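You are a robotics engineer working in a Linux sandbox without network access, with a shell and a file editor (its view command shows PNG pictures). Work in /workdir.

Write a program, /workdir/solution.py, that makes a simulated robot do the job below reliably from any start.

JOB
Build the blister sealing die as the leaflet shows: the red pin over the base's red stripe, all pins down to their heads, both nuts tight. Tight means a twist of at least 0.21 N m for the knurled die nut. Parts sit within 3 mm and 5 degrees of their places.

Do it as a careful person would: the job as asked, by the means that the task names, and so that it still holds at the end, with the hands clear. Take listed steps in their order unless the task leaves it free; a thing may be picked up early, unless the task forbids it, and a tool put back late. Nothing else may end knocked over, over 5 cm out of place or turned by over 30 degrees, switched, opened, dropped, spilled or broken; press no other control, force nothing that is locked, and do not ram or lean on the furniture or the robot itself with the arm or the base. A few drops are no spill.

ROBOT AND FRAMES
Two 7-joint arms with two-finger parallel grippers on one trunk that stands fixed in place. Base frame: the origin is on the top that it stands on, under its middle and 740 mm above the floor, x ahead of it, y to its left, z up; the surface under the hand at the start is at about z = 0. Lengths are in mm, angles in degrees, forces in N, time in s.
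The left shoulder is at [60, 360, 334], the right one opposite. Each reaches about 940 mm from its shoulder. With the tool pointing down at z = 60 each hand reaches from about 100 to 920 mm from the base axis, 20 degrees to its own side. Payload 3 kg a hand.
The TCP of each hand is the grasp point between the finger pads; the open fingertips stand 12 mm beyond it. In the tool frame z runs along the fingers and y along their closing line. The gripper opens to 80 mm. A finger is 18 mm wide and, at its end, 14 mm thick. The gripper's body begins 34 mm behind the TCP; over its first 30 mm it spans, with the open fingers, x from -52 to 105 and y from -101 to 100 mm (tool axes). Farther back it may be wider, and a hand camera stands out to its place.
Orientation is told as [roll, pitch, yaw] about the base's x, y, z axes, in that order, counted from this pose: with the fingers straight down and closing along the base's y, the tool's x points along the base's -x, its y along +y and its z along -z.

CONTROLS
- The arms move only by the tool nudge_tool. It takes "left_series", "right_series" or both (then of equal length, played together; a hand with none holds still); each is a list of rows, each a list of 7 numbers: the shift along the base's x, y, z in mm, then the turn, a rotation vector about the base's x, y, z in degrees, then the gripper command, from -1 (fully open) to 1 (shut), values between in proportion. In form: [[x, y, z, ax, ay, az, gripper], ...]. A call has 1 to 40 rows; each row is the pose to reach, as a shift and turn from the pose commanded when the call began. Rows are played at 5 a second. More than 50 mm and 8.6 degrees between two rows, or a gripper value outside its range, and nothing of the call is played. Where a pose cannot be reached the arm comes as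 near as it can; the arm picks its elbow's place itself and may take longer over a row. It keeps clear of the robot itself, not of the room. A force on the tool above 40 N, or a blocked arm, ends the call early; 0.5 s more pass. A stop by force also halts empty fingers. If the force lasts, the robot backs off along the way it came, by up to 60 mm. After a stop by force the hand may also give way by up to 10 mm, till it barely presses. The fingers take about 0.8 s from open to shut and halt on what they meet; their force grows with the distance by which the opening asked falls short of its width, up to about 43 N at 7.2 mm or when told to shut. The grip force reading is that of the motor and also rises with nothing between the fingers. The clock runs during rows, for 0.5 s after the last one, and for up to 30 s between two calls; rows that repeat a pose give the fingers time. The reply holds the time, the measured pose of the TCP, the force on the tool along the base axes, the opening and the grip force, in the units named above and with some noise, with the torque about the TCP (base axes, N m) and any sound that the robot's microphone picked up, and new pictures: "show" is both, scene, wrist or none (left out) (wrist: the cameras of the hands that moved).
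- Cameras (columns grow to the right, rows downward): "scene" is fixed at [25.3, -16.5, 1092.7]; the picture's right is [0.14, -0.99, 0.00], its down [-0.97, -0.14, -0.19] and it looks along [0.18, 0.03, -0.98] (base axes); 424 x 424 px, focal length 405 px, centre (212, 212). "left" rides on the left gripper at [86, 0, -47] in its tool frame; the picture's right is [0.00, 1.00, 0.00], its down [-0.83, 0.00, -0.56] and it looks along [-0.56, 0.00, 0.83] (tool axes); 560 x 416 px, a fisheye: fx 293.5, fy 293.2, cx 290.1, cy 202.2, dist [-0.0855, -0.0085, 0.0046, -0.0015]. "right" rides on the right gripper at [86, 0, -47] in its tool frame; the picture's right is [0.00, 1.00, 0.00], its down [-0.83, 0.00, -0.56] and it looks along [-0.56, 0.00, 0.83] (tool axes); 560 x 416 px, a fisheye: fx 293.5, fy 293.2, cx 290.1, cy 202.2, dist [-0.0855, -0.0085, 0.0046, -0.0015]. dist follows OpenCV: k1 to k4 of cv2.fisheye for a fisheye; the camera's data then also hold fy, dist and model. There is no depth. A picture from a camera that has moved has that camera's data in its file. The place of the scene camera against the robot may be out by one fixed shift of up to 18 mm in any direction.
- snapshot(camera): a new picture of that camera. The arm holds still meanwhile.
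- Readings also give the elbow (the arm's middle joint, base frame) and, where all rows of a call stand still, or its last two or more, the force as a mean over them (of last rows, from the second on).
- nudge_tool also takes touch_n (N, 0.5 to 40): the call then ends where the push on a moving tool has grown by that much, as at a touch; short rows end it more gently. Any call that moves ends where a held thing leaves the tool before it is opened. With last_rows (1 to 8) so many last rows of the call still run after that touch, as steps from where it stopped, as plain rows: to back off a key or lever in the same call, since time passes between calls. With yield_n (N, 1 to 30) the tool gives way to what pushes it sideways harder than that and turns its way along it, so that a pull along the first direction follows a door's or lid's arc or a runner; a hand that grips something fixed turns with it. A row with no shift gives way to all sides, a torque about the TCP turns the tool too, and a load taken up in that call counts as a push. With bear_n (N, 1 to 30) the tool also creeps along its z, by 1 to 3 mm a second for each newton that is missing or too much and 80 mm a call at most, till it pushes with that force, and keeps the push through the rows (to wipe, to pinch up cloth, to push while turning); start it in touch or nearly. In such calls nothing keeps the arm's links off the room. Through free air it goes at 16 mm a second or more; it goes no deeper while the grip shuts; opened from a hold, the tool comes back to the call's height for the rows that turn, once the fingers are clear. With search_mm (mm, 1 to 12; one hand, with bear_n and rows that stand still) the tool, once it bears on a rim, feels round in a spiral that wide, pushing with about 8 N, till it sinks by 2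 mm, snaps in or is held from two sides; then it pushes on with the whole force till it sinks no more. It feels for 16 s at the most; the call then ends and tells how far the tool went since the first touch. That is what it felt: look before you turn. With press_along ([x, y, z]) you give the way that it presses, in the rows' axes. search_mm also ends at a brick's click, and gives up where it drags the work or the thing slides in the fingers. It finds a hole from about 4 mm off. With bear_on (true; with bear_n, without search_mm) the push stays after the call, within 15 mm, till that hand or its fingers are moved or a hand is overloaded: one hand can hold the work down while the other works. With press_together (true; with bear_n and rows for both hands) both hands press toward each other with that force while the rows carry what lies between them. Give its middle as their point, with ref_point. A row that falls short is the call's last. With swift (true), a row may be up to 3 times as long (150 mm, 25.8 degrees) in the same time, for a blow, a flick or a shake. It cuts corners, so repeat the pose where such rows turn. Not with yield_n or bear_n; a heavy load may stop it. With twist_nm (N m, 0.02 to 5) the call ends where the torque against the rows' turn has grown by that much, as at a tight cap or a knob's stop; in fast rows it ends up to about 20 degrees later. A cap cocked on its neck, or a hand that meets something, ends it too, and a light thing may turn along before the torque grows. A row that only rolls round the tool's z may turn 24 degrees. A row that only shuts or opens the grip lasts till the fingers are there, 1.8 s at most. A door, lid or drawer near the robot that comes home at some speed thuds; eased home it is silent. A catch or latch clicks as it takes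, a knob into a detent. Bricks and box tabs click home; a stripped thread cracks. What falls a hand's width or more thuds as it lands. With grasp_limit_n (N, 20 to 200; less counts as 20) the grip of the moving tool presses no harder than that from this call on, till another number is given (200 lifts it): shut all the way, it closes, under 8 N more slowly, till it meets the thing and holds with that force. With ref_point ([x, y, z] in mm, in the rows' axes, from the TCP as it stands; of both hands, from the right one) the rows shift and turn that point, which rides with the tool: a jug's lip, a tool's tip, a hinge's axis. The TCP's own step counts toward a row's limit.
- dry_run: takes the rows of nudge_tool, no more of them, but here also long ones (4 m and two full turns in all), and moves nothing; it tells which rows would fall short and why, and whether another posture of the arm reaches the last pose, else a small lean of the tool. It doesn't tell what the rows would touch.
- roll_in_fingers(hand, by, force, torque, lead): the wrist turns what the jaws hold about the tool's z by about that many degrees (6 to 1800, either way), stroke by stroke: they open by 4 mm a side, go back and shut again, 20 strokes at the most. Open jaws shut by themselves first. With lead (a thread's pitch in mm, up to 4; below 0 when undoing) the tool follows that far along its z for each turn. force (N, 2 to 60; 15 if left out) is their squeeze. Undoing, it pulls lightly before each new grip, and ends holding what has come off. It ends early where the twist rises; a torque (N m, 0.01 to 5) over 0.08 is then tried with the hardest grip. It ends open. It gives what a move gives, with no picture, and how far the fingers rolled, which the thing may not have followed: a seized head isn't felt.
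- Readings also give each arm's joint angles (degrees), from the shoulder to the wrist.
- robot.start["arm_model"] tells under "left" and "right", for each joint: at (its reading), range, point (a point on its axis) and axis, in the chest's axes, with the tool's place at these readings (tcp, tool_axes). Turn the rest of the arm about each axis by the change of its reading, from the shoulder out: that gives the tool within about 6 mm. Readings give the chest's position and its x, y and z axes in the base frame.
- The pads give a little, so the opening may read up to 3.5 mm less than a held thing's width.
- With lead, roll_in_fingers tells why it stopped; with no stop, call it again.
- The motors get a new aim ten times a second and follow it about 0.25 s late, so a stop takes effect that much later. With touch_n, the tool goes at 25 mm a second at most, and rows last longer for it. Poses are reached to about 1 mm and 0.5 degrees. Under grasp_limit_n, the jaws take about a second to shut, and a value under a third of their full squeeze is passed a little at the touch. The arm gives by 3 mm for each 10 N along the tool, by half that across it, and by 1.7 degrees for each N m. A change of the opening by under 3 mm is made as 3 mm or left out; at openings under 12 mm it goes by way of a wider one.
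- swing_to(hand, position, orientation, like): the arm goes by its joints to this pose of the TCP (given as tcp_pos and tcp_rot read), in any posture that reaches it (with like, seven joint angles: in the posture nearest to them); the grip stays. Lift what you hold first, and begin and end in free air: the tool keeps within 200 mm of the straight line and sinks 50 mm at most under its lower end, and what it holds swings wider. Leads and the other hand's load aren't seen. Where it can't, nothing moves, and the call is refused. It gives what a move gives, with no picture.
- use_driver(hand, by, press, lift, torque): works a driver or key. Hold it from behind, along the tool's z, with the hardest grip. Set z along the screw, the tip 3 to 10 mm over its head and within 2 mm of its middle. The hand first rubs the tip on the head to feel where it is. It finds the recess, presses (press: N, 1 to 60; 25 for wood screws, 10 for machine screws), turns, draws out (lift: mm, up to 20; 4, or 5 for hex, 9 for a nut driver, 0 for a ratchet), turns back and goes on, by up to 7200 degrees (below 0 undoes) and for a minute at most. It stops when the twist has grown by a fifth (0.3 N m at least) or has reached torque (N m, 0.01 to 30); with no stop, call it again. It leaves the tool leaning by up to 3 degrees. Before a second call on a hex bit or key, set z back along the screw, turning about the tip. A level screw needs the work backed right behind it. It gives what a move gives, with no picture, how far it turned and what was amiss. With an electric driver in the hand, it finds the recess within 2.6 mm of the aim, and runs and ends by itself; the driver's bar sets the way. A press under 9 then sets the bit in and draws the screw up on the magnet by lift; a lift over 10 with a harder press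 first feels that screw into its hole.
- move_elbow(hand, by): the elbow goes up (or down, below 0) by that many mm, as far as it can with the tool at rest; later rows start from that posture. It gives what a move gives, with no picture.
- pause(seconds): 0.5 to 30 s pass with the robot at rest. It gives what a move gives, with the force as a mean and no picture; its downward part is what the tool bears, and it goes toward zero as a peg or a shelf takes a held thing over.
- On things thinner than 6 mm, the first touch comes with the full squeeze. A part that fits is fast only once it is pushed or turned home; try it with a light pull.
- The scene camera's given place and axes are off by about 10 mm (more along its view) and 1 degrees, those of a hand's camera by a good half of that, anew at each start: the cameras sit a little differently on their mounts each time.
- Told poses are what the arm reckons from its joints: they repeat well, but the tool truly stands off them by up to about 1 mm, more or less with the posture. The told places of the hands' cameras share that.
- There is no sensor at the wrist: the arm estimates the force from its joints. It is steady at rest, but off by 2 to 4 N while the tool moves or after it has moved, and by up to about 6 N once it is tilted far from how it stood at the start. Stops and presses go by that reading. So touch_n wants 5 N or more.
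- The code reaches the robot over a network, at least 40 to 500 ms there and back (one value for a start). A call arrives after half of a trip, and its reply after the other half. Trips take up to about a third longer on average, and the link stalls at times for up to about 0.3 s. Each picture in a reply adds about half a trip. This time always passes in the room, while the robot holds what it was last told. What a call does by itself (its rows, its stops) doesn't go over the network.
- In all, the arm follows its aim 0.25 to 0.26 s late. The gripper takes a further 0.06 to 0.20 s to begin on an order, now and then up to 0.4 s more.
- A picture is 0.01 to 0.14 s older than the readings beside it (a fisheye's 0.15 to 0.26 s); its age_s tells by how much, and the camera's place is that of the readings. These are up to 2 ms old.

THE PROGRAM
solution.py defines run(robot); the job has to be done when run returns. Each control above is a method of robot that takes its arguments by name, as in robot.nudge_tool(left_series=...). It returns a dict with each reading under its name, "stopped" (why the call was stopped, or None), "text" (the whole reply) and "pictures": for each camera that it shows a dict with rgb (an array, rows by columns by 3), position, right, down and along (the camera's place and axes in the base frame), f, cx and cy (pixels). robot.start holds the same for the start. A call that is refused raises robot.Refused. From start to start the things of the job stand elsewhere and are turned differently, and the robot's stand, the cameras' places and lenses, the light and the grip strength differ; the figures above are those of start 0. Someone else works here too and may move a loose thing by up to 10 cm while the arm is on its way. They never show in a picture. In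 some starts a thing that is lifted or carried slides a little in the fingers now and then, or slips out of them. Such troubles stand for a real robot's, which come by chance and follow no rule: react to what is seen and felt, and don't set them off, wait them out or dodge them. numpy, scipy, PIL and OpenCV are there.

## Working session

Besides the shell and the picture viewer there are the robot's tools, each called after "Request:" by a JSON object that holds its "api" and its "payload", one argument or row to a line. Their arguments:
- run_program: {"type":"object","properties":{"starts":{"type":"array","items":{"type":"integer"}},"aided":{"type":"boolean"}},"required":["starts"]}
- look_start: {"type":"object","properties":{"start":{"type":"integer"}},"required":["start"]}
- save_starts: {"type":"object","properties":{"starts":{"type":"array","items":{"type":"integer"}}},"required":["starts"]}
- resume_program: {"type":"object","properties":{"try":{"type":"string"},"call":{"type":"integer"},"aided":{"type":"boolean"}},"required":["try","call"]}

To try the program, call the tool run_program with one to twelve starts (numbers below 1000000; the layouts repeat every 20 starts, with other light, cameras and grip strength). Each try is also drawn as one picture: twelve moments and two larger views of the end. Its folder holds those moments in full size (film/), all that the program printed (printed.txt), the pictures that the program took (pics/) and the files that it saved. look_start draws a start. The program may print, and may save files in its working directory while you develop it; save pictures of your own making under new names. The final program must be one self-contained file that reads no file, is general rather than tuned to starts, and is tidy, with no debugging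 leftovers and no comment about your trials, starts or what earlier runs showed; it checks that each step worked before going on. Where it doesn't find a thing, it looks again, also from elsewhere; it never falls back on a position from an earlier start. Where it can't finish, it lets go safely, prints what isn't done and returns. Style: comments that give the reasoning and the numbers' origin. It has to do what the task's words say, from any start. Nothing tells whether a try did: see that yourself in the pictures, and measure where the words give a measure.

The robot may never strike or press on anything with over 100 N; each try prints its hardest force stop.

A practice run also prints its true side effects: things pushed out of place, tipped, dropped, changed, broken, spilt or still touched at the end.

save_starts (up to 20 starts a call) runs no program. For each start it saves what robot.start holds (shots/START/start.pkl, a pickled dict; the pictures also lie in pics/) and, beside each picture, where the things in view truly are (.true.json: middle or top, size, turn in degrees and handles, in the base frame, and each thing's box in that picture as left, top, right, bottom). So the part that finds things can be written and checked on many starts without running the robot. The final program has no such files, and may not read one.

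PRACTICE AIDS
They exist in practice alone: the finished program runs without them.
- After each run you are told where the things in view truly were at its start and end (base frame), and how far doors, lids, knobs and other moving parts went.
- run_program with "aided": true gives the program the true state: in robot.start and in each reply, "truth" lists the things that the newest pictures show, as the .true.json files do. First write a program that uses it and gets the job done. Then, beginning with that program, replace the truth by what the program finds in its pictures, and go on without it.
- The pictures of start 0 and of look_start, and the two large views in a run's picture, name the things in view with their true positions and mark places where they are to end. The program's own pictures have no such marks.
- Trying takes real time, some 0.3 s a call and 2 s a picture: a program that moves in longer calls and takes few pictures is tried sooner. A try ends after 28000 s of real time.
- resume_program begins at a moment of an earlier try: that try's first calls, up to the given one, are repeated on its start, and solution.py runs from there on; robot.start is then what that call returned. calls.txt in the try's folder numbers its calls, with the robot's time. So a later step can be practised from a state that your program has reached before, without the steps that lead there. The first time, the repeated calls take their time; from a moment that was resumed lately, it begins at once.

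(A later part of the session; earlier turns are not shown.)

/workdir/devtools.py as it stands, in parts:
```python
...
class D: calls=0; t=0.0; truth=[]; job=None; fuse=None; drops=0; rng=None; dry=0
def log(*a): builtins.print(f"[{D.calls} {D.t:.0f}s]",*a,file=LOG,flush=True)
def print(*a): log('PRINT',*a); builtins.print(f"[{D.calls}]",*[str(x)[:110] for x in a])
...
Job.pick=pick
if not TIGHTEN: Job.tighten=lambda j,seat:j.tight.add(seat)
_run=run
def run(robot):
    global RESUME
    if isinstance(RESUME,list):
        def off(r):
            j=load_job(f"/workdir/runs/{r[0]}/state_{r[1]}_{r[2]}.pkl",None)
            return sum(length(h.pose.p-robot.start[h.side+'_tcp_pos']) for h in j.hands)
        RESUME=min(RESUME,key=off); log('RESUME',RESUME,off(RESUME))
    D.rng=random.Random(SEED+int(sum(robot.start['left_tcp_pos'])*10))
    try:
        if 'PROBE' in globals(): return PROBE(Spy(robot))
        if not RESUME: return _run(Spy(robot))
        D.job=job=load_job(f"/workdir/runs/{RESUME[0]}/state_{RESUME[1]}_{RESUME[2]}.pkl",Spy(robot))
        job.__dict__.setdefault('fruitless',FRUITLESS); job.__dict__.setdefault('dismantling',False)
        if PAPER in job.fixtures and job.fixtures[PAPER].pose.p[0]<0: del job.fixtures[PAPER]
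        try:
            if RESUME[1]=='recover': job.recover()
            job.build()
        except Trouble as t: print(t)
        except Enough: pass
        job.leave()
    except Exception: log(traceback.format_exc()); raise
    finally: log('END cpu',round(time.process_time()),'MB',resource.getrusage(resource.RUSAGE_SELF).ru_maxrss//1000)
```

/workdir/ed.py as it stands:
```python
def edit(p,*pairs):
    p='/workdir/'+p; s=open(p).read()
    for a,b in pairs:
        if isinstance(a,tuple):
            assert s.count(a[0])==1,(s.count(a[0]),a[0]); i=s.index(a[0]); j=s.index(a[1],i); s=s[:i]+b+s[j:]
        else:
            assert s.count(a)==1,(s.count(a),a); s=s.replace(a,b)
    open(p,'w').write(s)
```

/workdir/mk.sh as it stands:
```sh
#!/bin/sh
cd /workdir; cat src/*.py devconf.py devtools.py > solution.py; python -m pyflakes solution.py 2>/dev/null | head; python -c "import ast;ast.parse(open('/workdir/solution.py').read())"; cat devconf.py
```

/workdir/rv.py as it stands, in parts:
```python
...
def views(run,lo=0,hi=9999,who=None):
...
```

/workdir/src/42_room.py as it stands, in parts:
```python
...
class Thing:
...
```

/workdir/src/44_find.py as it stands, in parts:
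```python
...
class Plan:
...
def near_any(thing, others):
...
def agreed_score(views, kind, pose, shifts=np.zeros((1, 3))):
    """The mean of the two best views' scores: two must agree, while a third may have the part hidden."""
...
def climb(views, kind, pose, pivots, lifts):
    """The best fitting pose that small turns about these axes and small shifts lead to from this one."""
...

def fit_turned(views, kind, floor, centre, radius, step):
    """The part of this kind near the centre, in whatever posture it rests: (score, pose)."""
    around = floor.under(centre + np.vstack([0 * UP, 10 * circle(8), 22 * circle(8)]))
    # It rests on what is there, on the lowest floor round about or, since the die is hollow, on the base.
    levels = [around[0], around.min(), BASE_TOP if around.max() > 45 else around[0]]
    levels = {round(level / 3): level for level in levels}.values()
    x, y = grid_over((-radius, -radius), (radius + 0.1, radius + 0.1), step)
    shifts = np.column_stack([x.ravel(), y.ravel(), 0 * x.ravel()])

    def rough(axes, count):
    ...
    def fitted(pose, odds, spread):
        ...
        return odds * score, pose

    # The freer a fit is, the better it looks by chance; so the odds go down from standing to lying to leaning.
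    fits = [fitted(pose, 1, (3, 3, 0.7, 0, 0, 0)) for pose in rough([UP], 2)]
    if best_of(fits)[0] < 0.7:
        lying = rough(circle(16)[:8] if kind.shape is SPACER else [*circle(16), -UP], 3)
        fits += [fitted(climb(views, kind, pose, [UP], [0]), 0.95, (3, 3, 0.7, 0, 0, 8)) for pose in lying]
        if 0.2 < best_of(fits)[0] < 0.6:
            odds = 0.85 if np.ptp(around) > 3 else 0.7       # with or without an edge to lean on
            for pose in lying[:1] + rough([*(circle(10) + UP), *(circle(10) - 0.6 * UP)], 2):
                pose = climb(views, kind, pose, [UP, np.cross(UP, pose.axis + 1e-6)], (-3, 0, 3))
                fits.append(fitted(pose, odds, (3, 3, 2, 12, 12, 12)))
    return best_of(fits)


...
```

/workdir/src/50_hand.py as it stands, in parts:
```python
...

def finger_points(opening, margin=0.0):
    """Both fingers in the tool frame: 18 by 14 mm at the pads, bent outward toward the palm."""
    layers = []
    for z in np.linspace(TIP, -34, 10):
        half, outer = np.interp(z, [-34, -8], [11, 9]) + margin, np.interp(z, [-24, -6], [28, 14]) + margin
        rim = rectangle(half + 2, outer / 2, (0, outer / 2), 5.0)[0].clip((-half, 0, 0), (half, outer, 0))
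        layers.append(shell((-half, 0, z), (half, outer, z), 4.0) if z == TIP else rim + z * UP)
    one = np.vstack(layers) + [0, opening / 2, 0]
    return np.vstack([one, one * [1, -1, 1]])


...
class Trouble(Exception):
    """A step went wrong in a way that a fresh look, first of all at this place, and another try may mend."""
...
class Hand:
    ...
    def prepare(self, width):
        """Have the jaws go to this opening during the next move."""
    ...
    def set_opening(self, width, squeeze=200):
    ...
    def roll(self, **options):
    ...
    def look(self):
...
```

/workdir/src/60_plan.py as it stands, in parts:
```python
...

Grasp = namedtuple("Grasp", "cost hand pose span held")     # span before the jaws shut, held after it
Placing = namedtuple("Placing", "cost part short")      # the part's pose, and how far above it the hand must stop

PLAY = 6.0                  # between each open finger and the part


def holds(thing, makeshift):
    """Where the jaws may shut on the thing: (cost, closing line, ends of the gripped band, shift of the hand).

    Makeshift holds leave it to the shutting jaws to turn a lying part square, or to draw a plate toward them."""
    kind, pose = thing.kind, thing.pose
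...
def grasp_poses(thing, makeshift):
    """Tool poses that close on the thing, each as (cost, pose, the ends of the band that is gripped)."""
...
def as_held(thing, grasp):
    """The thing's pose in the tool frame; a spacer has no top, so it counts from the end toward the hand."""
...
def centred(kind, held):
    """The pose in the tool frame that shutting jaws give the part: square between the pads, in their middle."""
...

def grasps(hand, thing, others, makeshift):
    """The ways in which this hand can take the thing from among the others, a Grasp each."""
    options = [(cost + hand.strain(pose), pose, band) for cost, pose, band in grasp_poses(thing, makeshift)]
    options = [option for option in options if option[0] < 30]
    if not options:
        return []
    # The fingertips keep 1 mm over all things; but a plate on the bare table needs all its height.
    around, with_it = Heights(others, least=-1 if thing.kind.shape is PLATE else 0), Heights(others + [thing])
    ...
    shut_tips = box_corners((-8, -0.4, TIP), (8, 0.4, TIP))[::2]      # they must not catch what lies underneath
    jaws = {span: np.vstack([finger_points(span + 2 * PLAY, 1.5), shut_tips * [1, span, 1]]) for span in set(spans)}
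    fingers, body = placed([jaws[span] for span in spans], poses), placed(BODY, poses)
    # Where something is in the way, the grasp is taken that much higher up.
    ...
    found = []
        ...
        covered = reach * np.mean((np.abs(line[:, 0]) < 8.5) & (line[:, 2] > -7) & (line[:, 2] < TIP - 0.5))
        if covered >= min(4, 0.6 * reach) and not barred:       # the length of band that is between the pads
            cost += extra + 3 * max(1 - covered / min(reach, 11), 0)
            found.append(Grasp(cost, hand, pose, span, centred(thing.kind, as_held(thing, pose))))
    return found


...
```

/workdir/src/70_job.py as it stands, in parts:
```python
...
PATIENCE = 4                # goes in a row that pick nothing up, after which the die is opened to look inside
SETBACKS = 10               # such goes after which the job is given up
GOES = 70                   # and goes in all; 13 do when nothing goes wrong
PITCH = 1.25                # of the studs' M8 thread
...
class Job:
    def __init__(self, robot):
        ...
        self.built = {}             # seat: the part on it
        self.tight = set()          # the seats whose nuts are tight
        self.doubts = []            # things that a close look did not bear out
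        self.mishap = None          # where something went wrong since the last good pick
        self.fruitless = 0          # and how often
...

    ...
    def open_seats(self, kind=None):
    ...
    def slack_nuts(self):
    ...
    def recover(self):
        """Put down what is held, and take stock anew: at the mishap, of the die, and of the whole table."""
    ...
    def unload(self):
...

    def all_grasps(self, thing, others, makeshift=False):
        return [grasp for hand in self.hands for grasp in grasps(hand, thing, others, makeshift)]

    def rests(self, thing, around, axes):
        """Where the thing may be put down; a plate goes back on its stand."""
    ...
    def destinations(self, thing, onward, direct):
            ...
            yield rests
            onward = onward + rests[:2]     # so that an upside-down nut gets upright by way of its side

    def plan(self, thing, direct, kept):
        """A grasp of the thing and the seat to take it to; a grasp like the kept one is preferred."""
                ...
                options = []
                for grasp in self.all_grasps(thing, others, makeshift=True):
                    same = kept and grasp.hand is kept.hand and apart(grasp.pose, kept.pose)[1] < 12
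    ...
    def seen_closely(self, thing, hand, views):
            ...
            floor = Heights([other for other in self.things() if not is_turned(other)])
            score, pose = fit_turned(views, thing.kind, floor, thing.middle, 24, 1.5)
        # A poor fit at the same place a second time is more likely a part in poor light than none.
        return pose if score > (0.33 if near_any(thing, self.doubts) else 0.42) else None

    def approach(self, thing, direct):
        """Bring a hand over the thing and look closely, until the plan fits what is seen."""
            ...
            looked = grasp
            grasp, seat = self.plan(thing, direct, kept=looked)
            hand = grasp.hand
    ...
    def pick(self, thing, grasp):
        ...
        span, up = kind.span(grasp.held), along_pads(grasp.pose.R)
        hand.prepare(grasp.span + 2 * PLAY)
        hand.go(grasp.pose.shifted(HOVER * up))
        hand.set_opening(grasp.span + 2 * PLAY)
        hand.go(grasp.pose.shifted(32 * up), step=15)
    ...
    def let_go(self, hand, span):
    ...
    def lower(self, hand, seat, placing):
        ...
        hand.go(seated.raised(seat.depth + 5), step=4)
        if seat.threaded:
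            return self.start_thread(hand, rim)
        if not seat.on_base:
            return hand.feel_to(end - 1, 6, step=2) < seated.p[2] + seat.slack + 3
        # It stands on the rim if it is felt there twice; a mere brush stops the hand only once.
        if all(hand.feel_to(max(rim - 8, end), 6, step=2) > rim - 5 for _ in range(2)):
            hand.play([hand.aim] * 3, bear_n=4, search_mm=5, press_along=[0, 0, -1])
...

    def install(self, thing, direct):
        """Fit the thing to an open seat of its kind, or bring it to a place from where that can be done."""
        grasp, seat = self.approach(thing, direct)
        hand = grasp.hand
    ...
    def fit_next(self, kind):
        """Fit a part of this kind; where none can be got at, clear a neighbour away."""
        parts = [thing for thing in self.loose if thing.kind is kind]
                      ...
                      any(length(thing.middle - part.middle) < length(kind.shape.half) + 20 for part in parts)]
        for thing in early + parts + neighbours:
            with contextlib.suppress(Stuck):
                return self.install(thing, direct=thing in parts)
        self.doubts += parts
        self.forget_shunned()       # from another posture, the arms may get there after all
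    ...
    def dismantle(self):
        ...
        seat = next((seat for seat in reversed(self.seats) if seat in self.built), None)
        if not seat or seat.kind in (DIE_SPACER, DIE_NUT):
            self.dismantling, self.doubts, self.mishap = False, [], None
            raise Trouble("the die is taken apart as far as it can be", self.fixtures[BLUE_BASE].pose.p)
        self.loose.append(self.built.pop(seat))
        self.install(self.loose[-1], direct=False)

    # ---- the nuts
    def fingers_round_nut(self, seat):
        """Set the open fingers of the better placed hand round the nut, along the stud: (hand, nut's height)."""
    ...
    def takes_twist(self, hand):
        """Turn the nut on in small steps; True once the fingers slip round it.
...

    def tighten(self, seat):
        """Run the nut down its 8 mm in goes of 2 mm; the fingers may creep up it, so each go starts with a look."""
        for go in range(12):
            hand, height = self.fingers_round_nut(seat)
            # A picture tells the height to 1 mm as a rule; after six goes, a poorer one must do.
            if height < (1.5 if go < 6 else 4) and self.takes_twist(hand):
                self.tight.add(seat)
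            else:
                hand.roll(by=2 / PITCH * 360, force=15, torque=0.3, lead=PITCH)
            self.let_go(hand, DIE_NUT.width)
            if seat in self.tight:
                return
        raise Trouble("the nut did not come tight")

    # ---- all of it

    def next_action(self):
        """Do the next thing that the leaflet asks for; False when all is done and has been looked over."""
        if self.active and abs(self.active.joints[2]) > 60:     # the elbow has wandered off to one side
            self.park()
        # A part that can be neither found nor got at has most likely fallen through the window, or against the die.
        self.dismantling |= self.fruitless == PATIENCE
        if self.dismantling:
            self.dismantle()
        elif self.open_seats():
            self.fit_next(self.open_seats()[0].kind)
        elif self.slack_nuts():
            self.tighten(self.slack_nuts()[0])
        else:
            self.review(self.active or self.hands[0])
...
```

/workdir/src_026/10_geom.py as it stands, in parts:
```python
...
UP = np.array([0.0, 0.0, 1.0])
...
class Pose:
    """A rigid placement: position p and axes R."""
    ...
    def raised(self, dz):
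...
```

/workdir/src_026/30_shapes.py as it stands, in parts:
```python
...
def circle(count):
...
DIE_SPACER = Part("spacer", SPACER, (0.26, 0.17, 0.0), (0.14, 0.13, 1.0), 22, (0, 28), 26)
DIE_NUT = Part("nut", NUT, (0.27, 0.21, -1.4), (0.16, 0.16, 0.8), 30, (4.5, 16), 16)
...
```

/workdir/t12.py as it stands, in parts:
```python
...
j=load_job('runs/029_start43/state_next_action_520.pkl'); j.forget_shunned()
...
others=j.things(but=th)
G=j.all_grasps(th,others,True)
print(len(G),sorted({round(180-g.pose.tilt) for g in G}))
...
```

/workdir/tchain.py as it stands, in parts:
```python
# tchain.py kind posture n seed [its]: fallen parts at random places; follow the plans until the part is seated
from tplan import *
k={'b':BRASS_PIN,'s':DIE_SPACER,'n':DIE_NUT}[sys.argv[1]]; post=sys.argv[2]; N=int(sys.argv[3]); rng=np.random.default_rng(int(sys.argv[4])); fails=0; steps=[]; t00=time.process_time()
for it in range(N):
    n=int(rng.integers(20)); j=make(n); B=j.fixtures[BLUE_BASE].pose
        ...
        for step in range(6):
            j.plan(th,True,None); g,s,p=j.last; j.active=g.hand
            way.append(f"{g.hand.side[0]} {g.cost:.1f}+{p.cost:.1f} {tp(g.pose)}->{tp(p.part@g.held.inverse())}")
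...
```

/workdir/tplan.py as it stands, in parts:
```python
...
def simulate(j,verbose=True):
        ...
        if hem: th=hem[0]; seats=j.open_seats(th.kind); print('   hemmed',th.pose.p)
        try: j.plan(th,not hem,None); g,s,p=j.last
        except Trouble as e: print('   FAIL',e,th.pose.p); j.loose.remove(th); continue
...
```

```bash
cd /workdir && cp -r src src_029 && cat src/00_head.py && python - <<'E'
from ed import edit
edit('src/44_find.py',
('''def fit_turned(views, kind, floor, centre, radius, step):
    """The part of this kind near the centre, in whatever posture it rests: (score, pose)."""''',
'''def fit_turned(views, kind, floor, centre, radius, step, seen_leaning=()):
    """The part of this kind near the centre, in whatever posture it rests: (score, pose)."""'''),
('''            odds = 0.85 if np.ptp(around) > 3 else 0.7       # with or without an edge to lean on
            for pose in lying[:1] + rough([*(circle(10) + UP), *(circle(10) - 0.6 * UP)], 2):
                pose = climb(views, kind, pose, [UP, np.cross(UP, pose.axis + 1e-6)], (-3, 0, 3))
                fits.append(fitted(pose, odds, (3, 3, 2, 12, 12, 12)))
''','''            odds = 0.85 if np.ptp(around) > 3 else 0.7       # with or without an edge to lean on
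            for guess in [*seen_leaning, lying[0], *rough([*(circle(10) + UP), *(circle(10) - 0.6 * UP)], 2)]:
                pose = climb(views, kind, guess, [UP, np.cross(UP, guess.axis + 1e-6)], (-3, 0, 3))
                fits.append(fitted(pose, 0.95 if guess in seen_leaning else odds, (3, 3, 2, 12, 12, 12)))
'''))
edit('src/50_hand.py',('def finger_points(','@cache\ndef finger_points('))
edit('src/60_plan.py',
('''Grasp = namedtuple("Grasp", "cost hand pose span held")     # span before the jaws shut, held after it
''','''Grasp = namedtuple("Grasp", "cost hand pose opening held")      # opening before the jaws shut, held after it
'''),
('''PLAY = 6.0                  # between each open finger and the part

''','''PLAY = 6.0                  # between each open finger and the part

# What a grasp may put up with: holds that aren't square, so little play, so little of the part between the pads.
Style = namedtuple("Style", "makeshift play purchase")
PROPER, MAKESHIFT, SCANT = Style(False, PLAY, 4), Style(True, PLAY, 4), Style(True, 3, 1.5)

'''),
('def grasps(hand, thing, others, makeshift):','def grasps(hand, thing, others, style):'),
('in grasp_poses(thing, makeshift)]','in grasp_poses(thing, style.makeshift)]'),
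('''    jaws = {span: np.vstack([finger_points(span + 2 * PLAY, 1.5), shut_tips * [1, span, 1]]) for span in set(spans)}
''','''    jaws = {span: np.vstack([finger_points(span + 2 * style.play, style.play / 4), shut_tips * [1, span, 1]])
            for span in set(spans)}
'''),
('''        if covered >= min(4, 0.6 * reach) and not barred:       # the length of band that is between the pads
''','''        if covered >= min(style.purchase, 0.6 * reach) and not barred:      # the length of band between the pads
'''),
('found.append(Grasp(cost, hand, pose, span, centred(','found.append(Grasp(cost, hand, pose, span + 2 * style.play, centred('))
edit('src/70_job.py',
('GOES = 70                   # and goes in all; 13 do when nothing goes wrong','GOES = 90                   # and goes in all; about 20 do when nothing goes wrong'),
('''        self.tight = set()          # the seats whose nuts are tight
''','''        self.tight = set()          # the seats whose nuts are tight
        self.turns = Counter()      # seat: the goes that its nut has had
'''),
('''    def all_grasps(self, thing, others, makeshift=False):
        return [grasp for hand in self.hands for grasp in grasps(hand, thing, others, makeshift)]''',
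'''    def all_grasps(self, thing, others, style=PROPER):
        return [grasp for hand in self.hands for grasp in grasps(hand, thing, others, style)]'''),
('onward = onward + rests[:2] ','onward = onward + rests[:6] '),
('def plan(self, thing, direct, kept):','def plan(self, thing, direct, style, kept):'),
('self.all_grasps(thing, others, makeshift=True)','self.all_grasps(thing, others, style)'),
('''            score, pose = fit_turned(views, thing.kind, floor, thing.middle, 24, 1.5)
        # A poor fit at the same place a second time is more likely a part in poor light than none.
        return pose if score > (0.33 if near_any(thing, self.doubts) else 0.42) else None
''','''            leaning = [thing.pose] if 12 < thing.pose.tilt < 78 else []       # as a pin that is half in its hole
            score, pose = fit_turned(views, thing.kind, floor, thing.middle, 24, 1.5, leaning)
        if near_any(thing, self.doubts):    # a second poor fit there is more likely a part in poor light than none
            return pose if score > 0.33 else None
        still_there = agreed_score(views[-1:], thing.kind, pose)[0] > 0.15      # it may be moved between pictures
        return pose if score > 0.42 and still_there else None
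'''),
('def approach(self, thing, direct):','def approach(self, thing, direct, style):'),
('self.plan(thing, direct, kept=looked)','self.plan(thing, direct, style, kept=looked)'),
('''        hand.prepare(grasp.span + 2 * PLAY)
''','''        hand.prepare(grasp.opening)
'''),
('hand.set_opening(grasp.span + 2 * PLAY)','hand.set_opening(grasp.opening)'),
('def install(self, thing, direct):','def install(self, thing, direct, style=MAKESHIFT):'),
('grasp, seat = self.approach(thing, direct)','grasp, seat = self.approach(thing, direct, style)'),
('''"""Fit a part of this kind; where none can be got at, clear a neighbour away."""''','''"""Fit a part of this kind; where none can be got at, clear a neighbour away or make do with a scant grasp."""'''),
('''        for thing in early + parts + neighbours:
            with contextlib.suppress(Stuck):
                return self.install(thing, direct=thing in parts)
''','''        for style, things in ((MAKESHIFT, early + parts + neighbours), (SCANT, parts)):
            for thing in things:
                with contextlib.suppress(Stuck):
                    return self.install(thing, thing in parts, style)
'''),
('''        if not seat or seat.kind in (DIE_SPACER, DIE_NUT):
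''','''        if not seat or seat.kind is DIE_SPACER:
'''),
('''        self.loose.append(self.built.pop(seat))
        self.install(self.loose[-1], direct=False)
''','''        if seat.threaded:
            self.unscrew(seat)
        else:
            self.loose.append(self.built.pop(seat))
            self.install(self.loose[-1], direct=False)
'''),
('''    def tighten(self, seat):
        """Run the nut down its 8 mm in goes of 2 mm; the fingers may creep up it, so each go starts with a look."""
        for go in range(12):
            hand, height = self.fingers_round_nut(seat)
            # A picture tells the height to 1 mm as a rule; after six goes, a poorer one must do.
            if height < (1.5 if go < 6 else 4) and self.takes_twist(hand):
                self.tight.add(seat)
            else:
                hand.roll(by=2 / PITCH * 360, force=15, torque=0.3, lead=PITCH)
            self.let_go(hand, DIE_NUT.width)
            if seat in self.tight:
                return
        raise Trouble("the nut did not come tight")
''','''    def tighten(self, seat):
        """One go of 2 mm on the nut's way of 8; the fingers may creep up it, so each go starts with a look."""
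        hand, height = self.fingers_round_nut(seat)
        self.turns[seat] += 1
        # A picture tells the height to 1 mm as a rule; after six goes, a poorer one must do.
        if height < (1.5 if self.turns[seat] <= 6 else 4) and self.takes_twist(hand):
            self.tight.add(seat)
        else:
            hand.roll(by=2 / PITCH * 360, force=15, torque=0.3, lead=PITCH)
        self.let_go(hand, DIE_NUT.width)

    def unscrew(self, seat):
        """One go at undoing the nut; once it is off, it is put down on the bench."""
        hand, _ = self.fingers_round_nut(seat)
        self.tight.discard(seat)
        self.turns[seat] = 0
        hand.roll(by=-2 / PITCH * 360, force=15, torque=1, lead=-PITCH)
        if hand.opening > DIE_NUT.width + 3:        # the fingers end open unless the nut has come off
            return self.let_go(hand, DIE_NUT.width)
        hand.load = self.built.pop(seat)
        hand.held = as_held(Thing(DIE_NUT, Pose(hand.pose.p - (DIE_NUT.hold + 1) * UP)), hand.pose)
        hand.set_opening(0, squeeze=20)
        hand.go(hand.aim.raised(20), step=7)
        self.unload()
'''),
('''        self.dismantling |= self.fruitless == PATIENCE
''','''        self.dismantling |= self.fruitless == PATIENCE and bool(self.open_seats())
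'''),
('''        elif self.slack_nuts():
            self.tighten(self.slack_nuts()[0])
''','''        elif self.slack_nuts():     # three goes at a time, so that both are down before one clamps the plates
            self.tighten(min(self.slack_nuts(), key=lambda seat: self.turns[seat] // 3))
'''))
E
grep -n "__eq__" src/*.py
```

```text
"""Builds the blister sealing die in the leaflet's order: two spacers, cavity plate, gasket, three brass pins,
the red pin over the base's red stripe, and two nuts, turned tight.

All places come from the hand cameras: the known outline of each thing is fitted to the edges in the pictures.
One arm works at a time while the other is parked. Each part is looked at closely before it is taken and again in
the fingers, felt down onto its seat, and checked there. After any trouble (a part moved, slipped or not seated)
the program takes stock of the table anew and goes on from what it sees.

Lengths are in mm, angles in degrees and forces in N. Scores of fits run from 0 to 1; costs of grasps are
without unit, about 1 for each thing that makes a grasp less sure.
"""
import contextlib
import itertools
import re
from collections import namedtuple
from functools import cached_property

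import cv2
import numpy as np
from scipy import ndimage
from scipy.spatial.transform import Rotation
```

```bash
cd /workdir && python - <<'E'
from ed import edit
edit('src/00_head.py',('from collections import namedtuple','from collections import Counter, namedtuple'),('from functools import cached_property','from functools import cache, cached_property'))
edit('devtools.py',("job.__dict__.setdefault('fruitless',FRUITLESS);","job.__dict__.setdefault('turns',Counter()); job.__dict__.update(globals().get('SET',{})); job.__dict__.setdefault('fruitless',FRUITLESS);"))
edit('tchain.py',("j.plan(th,True,None); g,s,p=j.last;","plan(j,th); g,s,p=j.last;"),("for it in range(N):","def plan(j,th):\n    try: j.plan(th,True,MAKESHIFT,None)\n    except Stuck: print('  scant',it,end=' '); j.plan(th,True,SCANT,None)\nfor it in range(N):"))
E
sed -i 's/j.plan(th,True,None)/j.plan(th,True,MAKESHIFT,None)/; s/j.plan(th,not hem,None)/j.plan(th,not hem,MAKESHIFT,None)/' tst.py tplan.py tmc.py; sed -i 's/j.all_grasps(th,others,True)/j.all_grasps(th,others,MAKESHIFT)/' t12.py
./mk.sh; sed -n 40,90p src/10_geom.py; export OMP_NUM_THREADS=1; ulimit -v 3000000; (time timeout 200 python t12.py) > v/c2.txt 2>&1 & timeout 500 python tchain.py n d 12 1 4 9 11; wait; cat v/c2.txt
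```

```text
DROP_P={}; MAX_DROPS=4; TIGHTEN=True; SEED=2; FRUITLESS=0; RESUME=None

def tool(yaw=0.0, pitch=0.0, roll=0.0):
    return Rotation.from_euler("xyz", [roll, pitch, yaw], degrees=True).as_matrix() @ TOOL_DOWN


def bearing(v):
    return float(np.degrees(np.arctan2(v[1], v[0])))


class Pose:
    """A rigid placement: position p and axes R."""

    def __init__(self, p, R=None):
        self.p = np.array(p, float)
        self.R = np.eye(3) if R is None else np.array(R, float)

    def __matmul__(self, other):
        return Pose(self.R @ other.p + self.p, self.R @ other.R)

    def inverse(self):
        return Pose(-self.R.T @ self.p, self.R.T)

    def apply(self, points):
        return np.asarray(points, float) @ self.R.T + self.p

    def local(self, points):
        return (np.asarray(points, float) - self.p) @ self.R

    def shifted(self, shift):
        return Pose(self.p + shift, self.R)

    def raised(self, dz):
        return self.shifted(dz * UP)

    def nudged(self, six):
        """Shifted by six[:3] and turned about its own origin by six[3:] (degrees, base axes)."""
        return Pose(self.p + six[:3], Rotation.from_rotvec(six[3:], degrees=True).as_matrix() @ self.R)

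    @property
    def axis(self):
        return self.R[:, 2]

    @property
    def tilt(self):
        return angle(self.axis, UP)


def box_corners(low, high):
    return np.array(list(itertools.product(*zip(low, high))), float)


  scant 4 4
   r 5.1+1.9 [ 456. -325.   27.] [-30. -30.]->[ 574. -436.   19.] [47. 81.]
   r 0.7+1.3 [ 574. -452.   16.] [-20.  90.]->[ 574. -450.   14.] [ 41. 105.]
   r 0.0+0.3 [ 574. -450.   16.] [ 0. 30.]->[300. -98.  79.] [  0. 165.]
9
   r 1.9+0.1 [388.  31.  15.] [10. 15.]->[ 566. -542.   15.] [10. 75.]
   r 1.9+1.6 [ 566. -542.   17.] [-30.  15.]->[ 566. -533.   18.] [48. 98.]
   r 0.8+1.3 [ 566. -544.   16.] [-20.  90.]->[ 566. -542.   14.] [41. 90.]
   r 0.0+0.1 [ 566. -542.   16.] [ 0. 30.]->[300.  38.  79.] [  0. 180.]
  scant 11 11
   r 2.7+0.0 [ 423. -172.   26.] [ 0. 30.]->[ 544. -520.   22.] [ 0. 30.]
   r 1.9+1.7 [ 544. -520.   17.] [-30.  30.]->[ 544. -511.   18.] [47. 81.]
   r 0.8+1.3 [ 544. -522.   16.] [-20.  90.]->[ 544. -520.   14.] [41. 90.]
   r 0.0+0.1 [ 544. -520.   16.] [ 0. 30.]->[300.  38.  79.] [  0. 180.]
nut d fails 0 steps [0 0 0 1 2] of 12 16.4s each
112 [0, 10, 20, 30]
1 [(array([-118.,    0.,   51.]), array([0., 0., 1.]), 0.0)]
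  plan None
6 [(array([432., -66.,   0.]), array([0., 0., 1.]), np.float64(0.2)), (array([432.,  26.,   0.]), array([0., 0., 1.]), np.float64(0.4)), (array([ 578., -450.,    0.]), array([0., 0., 1.]), np.float64(0.5))]
  plan None
27 [(array([ 584., -444.,   15.]), array([-0.7, -0.7, -0. ]), np.float64(2.7)), (array([426., -60.,  15.]), array([ 0.7, -0.7,  0. ]), np.float64(2.7)), (array([ 586., -450.,   15.]), array([-1.,  0.,  0.]), np.float64(2.7))]
  plan None
2 [(array([ 578., -450.,   16.]), array([-0., -0., -1.]), np.float64(7.8)), (array([176., -60.,  16.]), array([-0., -0., -1.]), np.float64(16.5))]
  plan ('[443. -56.  14.] [ 0. 30.]', np.float64(0.5194290663393637), np.float64(2.4338387125842136e-06))
[array([432., -66.,   0.]), array([432.,  26.,   0.]), array([436., 116.,   0.]), array([176., -60.,   0.]), array([548., 466.,   0.]), array([ 578., -450.,    0.])]

real	0m45.132s
user	0m44.312s
sys	0m0.318s
```

```bash
cd /workdir && python - <<'E'
from ed import edit
edit('devtools.py',("if not TIGHTEN: Job.tighten=lambda j,seat:j.tight.add(seat)\n","""_tighten=Job.tighten
Job.tighten=lambda j,seat:_tighten(j,seat) if TIGHTEN or D.unscrew else j.tight.add(seat)
_build=Job.build
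def build(j):
    _build(j)
    if D.unscrew and not j.open_seats():
        log('UNSCREW TEST'); seat=j.seats[-1]
        try:
            for _ in range(8):
                if seat in j.built: j.unscrew(seat)
        except Trouble as t: print(t); j.recover()
        log('UNSCREW DONE',seat in j.built); _build(j)
Job.build=build
"""),
("    try:\n        if 'PROBE'","    D.unscrew=D.rng.random()<globals().get('UNSCREW',0); D.drops=99*D.unscrew\n    try:\n        if 'PROBE'"))
E
cat > devconf.py <<'E'

DROP_P={'nut':0.75}; MAX_DROPS=4; TIGHTEN=False; SEED=3; FRUITLESS=0; RESUME=None; UNSCREW=0.3
E
./mk.sh
```

```text
DROP_P={'nut':0.75}; MAX_DROPS=4; TIGHTEN=False; SEED=3; FRUITLESS=0; RESUME=None; UNSCREW=0.3
```

Request:
{"api": "run_program", "payload": {
  "starts": [40,44,45,47,52,54,55,58,59,61],
  "aided": true
}}

```text
start 40: the program ran to its end; ended at 2026 s after 924 calls; force stops 0; side effects: none; picture: runs/030_start40/film.png
truly, at the start (base frame, mm): brown cavity plate middle [280.0, 355.0, 21.0], turned -90.0 degrees; orange sealing gasket middle [280.0, -315.0, 19.0], turned -90.0 degrees; brass guide pin middle [426.0, 49.0, 18.0], turned -117.0 degrees; brass guide pin middle [394.0, -66.0, 18.0], turned -75.0 degrees; brass guide pin middle [130.0, 60.0, 18.0], turned 78.0 degrees; red stop pin middle [373.0, 69.0, 18.0], turned 126.0 degrees; die spacer middle [434.0, -210.0, 18.0], turned -101.0 degrees; die spacer middle [425.0, -259.0, 18.0], turned -101.0 degrees; knurled die nut middle [415.0, -308.0, 12.0], turned -101.0 degrees; knurled die nut middle [405.0, -362.0, 12.0], turned -101.0 degrees; die parts tray middle [419.0, -288.0, 6.0], turned -101.0 degrees; leaflet middle [609.0, 20.0, 133.0], turned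 -91.0 degrees
truly, at the end (base frame, mm): brown cavity plate middle [300.0, 21.0, 45.0], turned -90.0 degrees; orange sealing gasket middle [300.0, 21.0, 53.0], turned -90.0 degrees; brass guide pin middle [344.0, 61.0, 55.0], turned -118.0 degrees; brass guide pin middle [344.0, -19.0, 55.0], turned -48.0 degrees; brass guide pin middle [256.0, 21.0, 55.0], turned 48.0 degrees; red stop pin middle [300.0, -51.0, 55.0], turned 81.0 degrees; die spacer middle [300.0, -98.0, 26.0], turned -56.0 degrees; knurled die nut middle [300.0, 138.0, 63.0], turned 60.0 degrees; knurled die nut middle [300.0, -98.0, 63.0], turned 142.0 degrees
[91] the spacer slipped out of the fingers
[676] no loose nut is in sight
[732] the nut is not where it was seen
[924] The die is built and both nuts are tight.

start 44: the program ran to its end; ended at 1418 s after 969 calls; force stops 0; side effects: none; picture: runs/030_start44/film.png
truly, at the start (base frame, mm): brown cavity plate middle [280.0, 355.0, 21.0], turned -90.0 degrees; orange sealing gasket middle [280.0, -315.0, 19.0], turned -90.0 degrees; brass guide pin middle [407.0, 2.0, 18.0], turned -75.0 degrees; brass guide pin middle [248.0, 190.0, 18.0], turned -32.0 degrees; brass guide pin middle [375.0, 76.0, 18.0], turned 119.0 degrees; die spacer middle [405.0, -211.0, 18.0], turned -89.0 degrees; die spacer middle [406.0, -261.0, 18.0], turned -89.0 degrees; knurled die nut middle [407.0, -311.0, 12.0], turned -89.0 degrees; knurled die nut middle [408.0, -366.0, 12.0], turned -89.0 degrees; leaflet middle [572.0, 106.0, 133.0], turned -78.0 degrees; die parts tray middle [406.0, -291.0, 6.0], turned -89.0 degrees
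truly, at the end (base frame, mm): brown cavity plate middle [300.0, 20.0, 45.0], turned -90.0 degrees; orange sealing gasket middle [300.0, 21.0, 53.0], turned -90.0 degrees; brass guide pin middle [256.0, 20.0, 55.0], turned -121.0 degrees; brass guide pin middle [343.0, 61.0, 55.0], turned -45.0 degrees; brass guide pin middle [344.0, -19.0, 55.0], turned -165.0 degrees; red stop pin middle [299.0, -51.0, 55.0], turned 53.0 degrees; die spacer middle [300.0, -98.0, 26.0], turned -89.0 degrees; knurled die nut middle [300.0, 138.0, 70.0], turned 149.0 degrees; knurled die nut middle [300.0, -98.0, 70.0], turned -105.0 degrees
[190] the gasket slipped out of the fingers
[413] the nut is not where it was seen
[494] the nut slipped out of the fingers
[587] the nut slipped out of the fingers
[662] the nut slipped out of the fingers
[741] the nut slipped out of the fingers
[851] the nut slipped out of the fingers
[969] The die is built and both nuts are tight.

start 45: the program ran to its end; ended at 1454 s after 906 calls; force stops 1, the hardest at 44 N; side effects: none; picture: runs/030_start45/film.png
truly, at the start (base frame, mm): brown cavity plate middle [230.0, 305.0, 21.0], turned -90.0 degrees; orange sealing gasket middle [230.0, -365.0, 19.0], turned -90.0 degrees; brass guide pin middle [353.0, 19.0, 18.0], turned -147.0 degrees; brass guide pin middle [395.0, -4.0, 18.0], turned -48.0 degrees; red stop pin middle [174.0, 82.0, 18.0], turned 22.0 degrees; die spacer middle [374.0, -102.0, 18.0], turned -99.0 degrees; die spacer middle [366.0, -151.0, 18.0], turned -99.0 degrees; knurled die nut middle [358.0, -200.0, 12.0], turned -99.0 degrees; knurled die nut middle [349.0, -255.0, 12.0], turned -99.0 degrees; leaflet middle [565.0, -140.0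, 133.0], turned -90.0 degrees; die parts tray middle [361.0, -181.0, 6.0], turned -99.0 degrees
truly, at the end (base frame, mm): brown cavity plate middle [249.0, -29.0, 45.0], turned -90.0 degrees; orange sealing gasket middle [249.0, -29.0, 53.0], turned -90.0 degrees; brass guide pin middle [293.0, -69.0, 55.0], turned -149.0 degrees; brass guide pin middle [293.0, 10.0, 55.0], turned 24.0 degrees; brass guide pin middle [206.0, -29.0, 55.0], turned 12.0 degrees; red stop pin middle [250.0, -101.0, 55.0], turned -44.0 degrees; die spacer middle [250.0, -148.0, 26.0], turned -117.0 degrees; knurled die nut middle [250.0, 88.0, 63.0], turned -30.0 degrees; knurled die nut middle [250.0, -148.0, 70.0], turned 104.0 degrees
[377] the nut slipped out of the fingers
[457] the nut slipped out of the fingers
[547] the nut slipped out of the fingers
[635] the nut slipped out of the fingers
[758] the nut slipped out of the fingers
[906] The die is built and both nuts are tight.

start 47: the program ran to its end; ended at 1722 s after 727 calls; force stops 0; side effects: none; picture: runs/030_start47/film.png
truly, at the start (base frame, mm): brown cavity plate middle [280.0, 255.0, 21.0], turned -90.0 degrees; orange sealing gasket middle [280.0, -415.0, 19.0], turned -90.0 degrees; brass guide pin middle [361.0, 64.0, 18.0], turned -33.0 degrees; brass guide pin middle [470.0, 275.0, 18.0], turned 118.0 degrees; brass guide pin middle [430.0, 352.0, 18.0], turned 32.0 degrees; red stop pin middle [449.0, -44.0, 18.0], turned 48.0 degrees; die spacer middle [436.0, -161.0, 18.0], turned -100.0 degrees; die spacer middle [428.0, -210.0, 18.0], turned -100.0 degrees; knurled die nut middle [420.0, -260.0, 12.0], turned -100.0 degrees; knurled die nut middle [410.0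, -314.0, 12.0], turned -100.0 degrees; leaflet middle [602.0, -78.0, 133.0], turned -90.0 degrees; die parts tray middle [423.0, -240.0, 6.0], turned -100.0 degrees
truly, at the end (base frame, mm): brown cavity plate middle [300.0, -79.0, 45.0], turned -90.0 degrees; orange sealing gasket middle [300.0, -79.0, 53.0], turned -90.0 degrees; brass guide pin middle [344.0, -119.0, 55.0], turned -22.0 degrees; brass guide pin middle [344.0, -40.0, 55.0], turned 72.0 degrees; brass guide pin middle [256.0, -80.0, 55.0], turned -28.0 degrees; red stop pin middle [299.0, -151.0, 55.0], turned -27.0 degrees; die spacer middle [300.0, -199.0, 26.0], turned -71.0 degrees; knurled die nut middle [300.0, -198.0, 63.0], turned -86.0 degrees; knurled die nut middle [300.0, 38.0, 63.0], turned 38.0 degrees
[727] The die is built and both nuts are tight.

start 52: the program ran to its end; ended at 950 s after 652 calls; force stops 0; side effects: none; picture: runs/030_start52/film.png
truly, at the start (base frame, mm): brown cavity plate middle [230.0, 205.0, 21.0], turned -90.0 degrees; orange sealing gasket middle [230.0, -465.0, 19.0], turned -90.0 degrees; brass guide pin middle [313.0, -58.0, 16.0], turned 13.0 degrees; brass guide pin middle [502.0, 119.0, 18.0], turned -78.0 degrees; brass guide pin middle [406.0, -24.0, 18.0], turned -177.0 degrees; red stop pin middle [464.0, 144.0, 18.0], turned -153.0 degrees; die spacer middle [383.0, -220.0, 18.0], turned -93.0 degrees; die spacer middle [380.0, -270.0, 18.0], turned -93.0 degrees; knurled die nut middle [378.0, -319.0, 12.0], turned -93.0 degrees; knurled die nut middle [375.0, -374.0, 12.0], turned -93.0 degrees; leaflet middle [565.0, -182.0, 133.0], turned -91.0 degrees; die parts tray middle [379.0, -300.0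, 6.0], turned -93.0 degrees
truly, at the end (base frame, mm): brown cavity plate middle [250.0, -130.0, 45.0], turned -90.0 degrees; orange sealing gasket middle [250.0, -129.0, 53.0], turned -90.0 degrees; brass guide pin middle [206.0, -129.0, 55.0], turned 81.0 degrees; brass guide pin middle [294.0, -90.0, 55.0], turned -108.0 degrees; brass guide pin middle [294.0, -170.0, 55.0], turned -13.0 degrees; red stop pin middle [249.0, -202.0, 55.0], turned 162.0 degrees; die spacer middle [250.0, -248.0, 26.0], turned -108.0 degrees; knurled die nut middle [250.0, -248.0, 70.0], turned -135.0 degrees; knurled die nut middle [250.0, -12.0, 70.0], turned -89.0 degrees
[279] the brass pin slipped out of the fingers
[361] the brass pin was not gripped
[652] The die is built and both nuts are tight.

start 54: the program ran to its end; ended at 2221 s after 987 calls; force stops 0; side effects: none; picture: runs/030_start54/film.png
truly, at the start (base frame, mm): brown cavity plate middle [280.0, 205.0, 21.0], turned -90.0 degrees; orange sealing gasket middle [280.0, -465.0, 19.0], turned -90.0 degrees; brass guide pin middle [237.0, 35.0, 18.0], turned -6.0 degrees; brass guide pin middle [478.0, -97.0, 18.0], turned 8.0 degrees; brass guide pin middle [492.0, 200.0, 18.0], turned 136.0 degrees; red stop pin middle [425.0, -67.0, 18.0], turned 72.0 degrees; die spacer middle [422.0, -334.0, 18.0], turned -87.0 degrees; die spacer middle [425.0, -384.0, 18.0], turned -87.0 degrees; knurled die nut middle [428.0, -434.0, 12.0], turned -87.0 degrees; knurled die nut middle [431.0, -489.0, 12.0], turned -87.0 degrees; leaflet middle [603.0, -173.0, 133.0], turned -91.0 degrees; die parts tray middle [427.0, -414.0, 6.0], turned -87.0 degrees
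truly, at the end (base frame, mm): brown cavity plate middle [299.0, -129.0, 45.0], turned -90.0 degrees; orange sealing gasket middle [299.0, -129.0, 53.0], turned -90.0 degrees; brass guide pin middle [344.0, -90.0, 55.0], turned -13.0 degrees; brass guide pin middle [343.0, -169.0, 55.0], turned 66.0 degrees; brass guide pin middle [256.0, -129.0, 55.0], turned -168.0 degrees; red stop pin middle [299.0, -201.0, 55.0], turned 53.0 degrees; die spacer middle [300.0, -248.0, 26.0], turned -118.0 degrees; knurled die nut middle [300.0, -12.0, 63.0], turned 54.0 degrees; knurled die nut middle [300.0, -248.0, 63.0], turned -71.0 degrees; die parts tray middle [427.0, -414.0, 6.0], turned -87.0 degrees
[287] the brass pin slipped out of the fingers
[397] the left arm was held up: out of reach
[987] The die is built and both nuts are tight.

start 55: the program ran to its end; ended at 1199 s after 806 calls; force stops 1, the hardest at 40 N; side effects: none; picture: runs/030_start55/film.png
truly, at the start (base frame, mm): brown cavity plate middle [230.0, 205.0, 21.0], turned -90.0 degrees; orange sealing gasket middle [230.0, -465.0, 19.0], turned -90.0 degrees; brass guide pin middle [453.0, 145.0, 18.0], turned -132.0 degrees; brass guide pin middle [298.0, 26.0, 18.0], turned -134.0 degrees; red stop pin middle [420.0, 51.0, 18.0], turned -11.0 degrees; die spacer middle [386.0, -346.0, 18.0], turned -90.0 degrees; die spacer middle [386.0, -396.0, 18.0], turned -90.0 degrees; knurled die nut middle [386.0, -446.0, 12.0], turned -90.0 degrees; knurled die nut middle [386.0, -501.0, 12.0], turned -90.0 degrees; leaflet middle [566.0, -93.0, 133.0], turned -90.0 degrees; die parts tray middle [386.0, -426.0, 6.0], turned -90.0 degrees
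truly, at the end (base frame, mm): brown cavity plate middle [249.0, -130.0, 45.0], turned -90.0 degrees; orange sealing gasket middle [249.0, -130.0, 53.0], turned -90.0 degrees; brass guide pin middle [293.0, -170.0, 55.0], turned -163.0 degrees; brass guide pin middle [205.0, -129.0, 55.0], turned -151.0 degrees; brass guide pin middle [293.0, -90.0, 55.0], turned 109.0 degrees; red stop pin middle [249.0, -202.0, 55.0], turned -102.0 degrees; die spacer middle [249.0, -248.0, 26.0], turned -134.0 degrees; knurled die nut middle [250.0, -12.0, 70.0], turned -31.0 degrees; knurled die nut middle [250.0, -248.0, 70.0], turned -105.0 degrees; die parts tray middle [386.0, -425.0, 6.0], turned -90.0 degrees
[381] the nut slipped out of the fingers
[454] the nut is not where it was seen
[568] the nut slipped out of the fingers
[685] the nut slipped out of the fingers
[806] The die is built and both nuts are tight.

start 58: the program ran to its end; ended at 1693 s after 828 calls; force stops 0; side effects: none; picture: runs/030_start58/film.png
truly, at the start (base frame, mm): brown cavity plate middle [280.0, 205.0, 21.0], turned -90.0 degrees; orange sealing gasket middle [280.0, -465.0, 19.0], turned -90.0 degrees; brass guide pin middle [383.0, 59.0, 18.0], turned -19.0 degrees; brass guide pin middle [436.0, -152.0, 18.0], turned 8.0 degrees; brass guide pin middle [369.0, 23.0, 18.0], turned 60.0 degrees; red stop pin middle [377.0, -124.0, 18.0], turned 1.0 degrees; die spacer middle [413.0, -319.0, 18.0], turned -87.0 degrees; die spacer middle [416.0, -369.0, 18.0], turned -87.0 degrees; knurled die nut middle [418.0, -419.0, 12.0], turned -87.0 degrees; knurled die nut middle [420.0, -474.0, 12.0], turned -87.0 degrees; die parts tray middle [417.0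, -399.0, 6.0], turned -87.0 degrees; leaflet middle [604.0, -87.0, 133.0], turned -94.0 degrees
truly, at the end (base frame, mm): brown cavity plate middle [300.0, -130.0, 45.0], turned -90.0 degrees; orange sealing gasket middle [300.0, -130.0, 53.0], turned -90.0 degrees; brass guide pin middle [344.0, -170.0, 55.0], turned -134.0 degrees; brass guide pin middle [256.0, -130.0, 55.0], turned 38.0 degrees; brass guide pin middle [344.0, -90.0, 55.0], turned 89.0 degrees; red stop pin middle [300.0, -202.0, 55.0], turned 76.0 degrees; die spacer middle [299.0, -248.0, 26.0], turned -116.0 degrees; knurled die nut middle [300.0, -12.0, 63.0], turned 124.0 degrees; knurled die nut middle [300.0, -248.0, 63.0], turned 85.0 degrees; die parts tray middle [417.0, -399.0, 6.0], turned -87.0 degrees
[384] the nut slipped out of the fingers
[828] The die is built and both nuts are tight.

start 59: the program ran to its end; ended at 1528 s after 893 calls; force stops 0; side effects: none; picture: runs/030_start59/film.png
truly, at the start (base frame, mm): brown cavity plate middle [280.0, 255.0, 21.0], turned -90.0 degrees; orange sealing gasket middle [280.0, -415.0, 19.0], turned -90.0 degrees; brass guide pin middle [372.0, 237.0, 18.0], turned 15.0 degrees; brass guide pin middle [235.0, -196.0, 18.0], turned -149.0 degrees; red stop pin middle [388.0, -47.0, 18.0], turned 42.0 degrees; die spacer middle [394.0, -263.0, 18.0], turned -86.0 degrees; die spacer middle [398.0, -313.0, 18.0], turned -86.0 degrees; knurled die nut middle [402.0, -363.0, 12.0], turned -86.0 degrees; knurled die nut middle [406.0, -417.0, 12.0], turned -86.0 degrees; die parts tray middle [400.0, -343.0, 6.0], turned -86.0 degrees; leaflet middle [550.0, 37.0, 133.0], turned -86.0 degrees
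truly, at the end (base frame, mm): brown cavity plate middle [301.0, -79.0, 45.0], turned -90.0 degrees; orange sealing gasket middle [301.0, -79.0, 53.0], turned -90.0 degrees; brass guide pin middle [257.0, -80.0, 55.0], turned -89.0 degrees; brass guide pin middle [345.0, -39.0, 55.0], turned -169.0 degrees; brass guide pin middle [344.0, -119.0, 55.0], turned 105.0 degrees; red stop pin middle [301.0, -151.0, 55.0], turned -66.0 degrees; die spacer middle [301.0, -198.0, 26.0], turned -99.0 degrees; knurled die nut middle [300.0, -198.0, 70.0], turned 151.0 degrees; knurled die nut middle [300.0, 38.0, 70.0], turned -89.0 degrees
[344] the nut slipped out of the fingers
[424] the nut slipped out of the fingers
[508] the nut slipped out of the fingers
[591] the nut slipped out of the fingers
[731] the nut is not where it was seen
[893] The die is built and both nuts are tight.

start 61: the program ran to its end; ended at 2430 s after 973 calls; force stops 0; side effects: none; picture: runs/030_start61/film.png
truly, at the start (base frame, mm): brown cavity plate middle [230.0, 255.0, 21.0], turned -90.0 degrees; orange sealing gasket middle [230.0, -415.0, 19.0], turned -90.0 degrees; brass guide pin middle [312.0, 81.0, 18.0], turned 118.0 degrees; brass guide pin middle [202.0, 96.0, 18.0], turned -62.0 degrees; brass guide pin middle [419.0, 45.0, 18.0], turned -99.0 degrees; red stop pin middle [424.0, 233.0, 18.0], turned 54.0 degrees; die spacer middle [371.0, -213.0, 18.0], turned -91.0 degrees; die spacer middle [370.0, -263.0, 18.0], turned -91.0 degrees; knurled die nut middle [370.0, -313.0, 12.0], turned -91.0 degrees; knurled die nut middle [369.0, -368.0, 12.0], turned -91.0 degrees; die parts tray middle [370.0, -293.0, 6.0], turned -91.0 degrees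; leaflet middle [550.0, -52.0, 133.0], turned -90.0 degrees
truly, at the end (base frame, mm): brown cavity plate middle [250.0, -79.0, 45.0], turned -90.0 degrees; orange sealing gasket middle [251.0, -79.0, 52.0], turned -90.0 degrees; brass guide pin middle [294.0, -119.0, 55.0], turned -180.0 degrees; brass guide pin middle [295.0, -39.0, 55.0], turned -145.0 degrees; brass guide pin middle [206.0, -79.0, 55.0], turned 158.0 degrees; red stop pin middle [251.0, -152.0, 55.0], turned -6.0 degrees; die spacer middle [251.0, -198.0, 26.0], turned -90.0 degrees; knurled die nut middle [250.0, -198.0, 63.0], turned -62.0 degrees; knurled die nut middle [250.0, 38.0, 63.0], turned 63.0 degrees
[230] the brass pin slipped out of the fingers
[783] the nut slipped out of the fingers
[973] The die is built and both nuts are tight.
```

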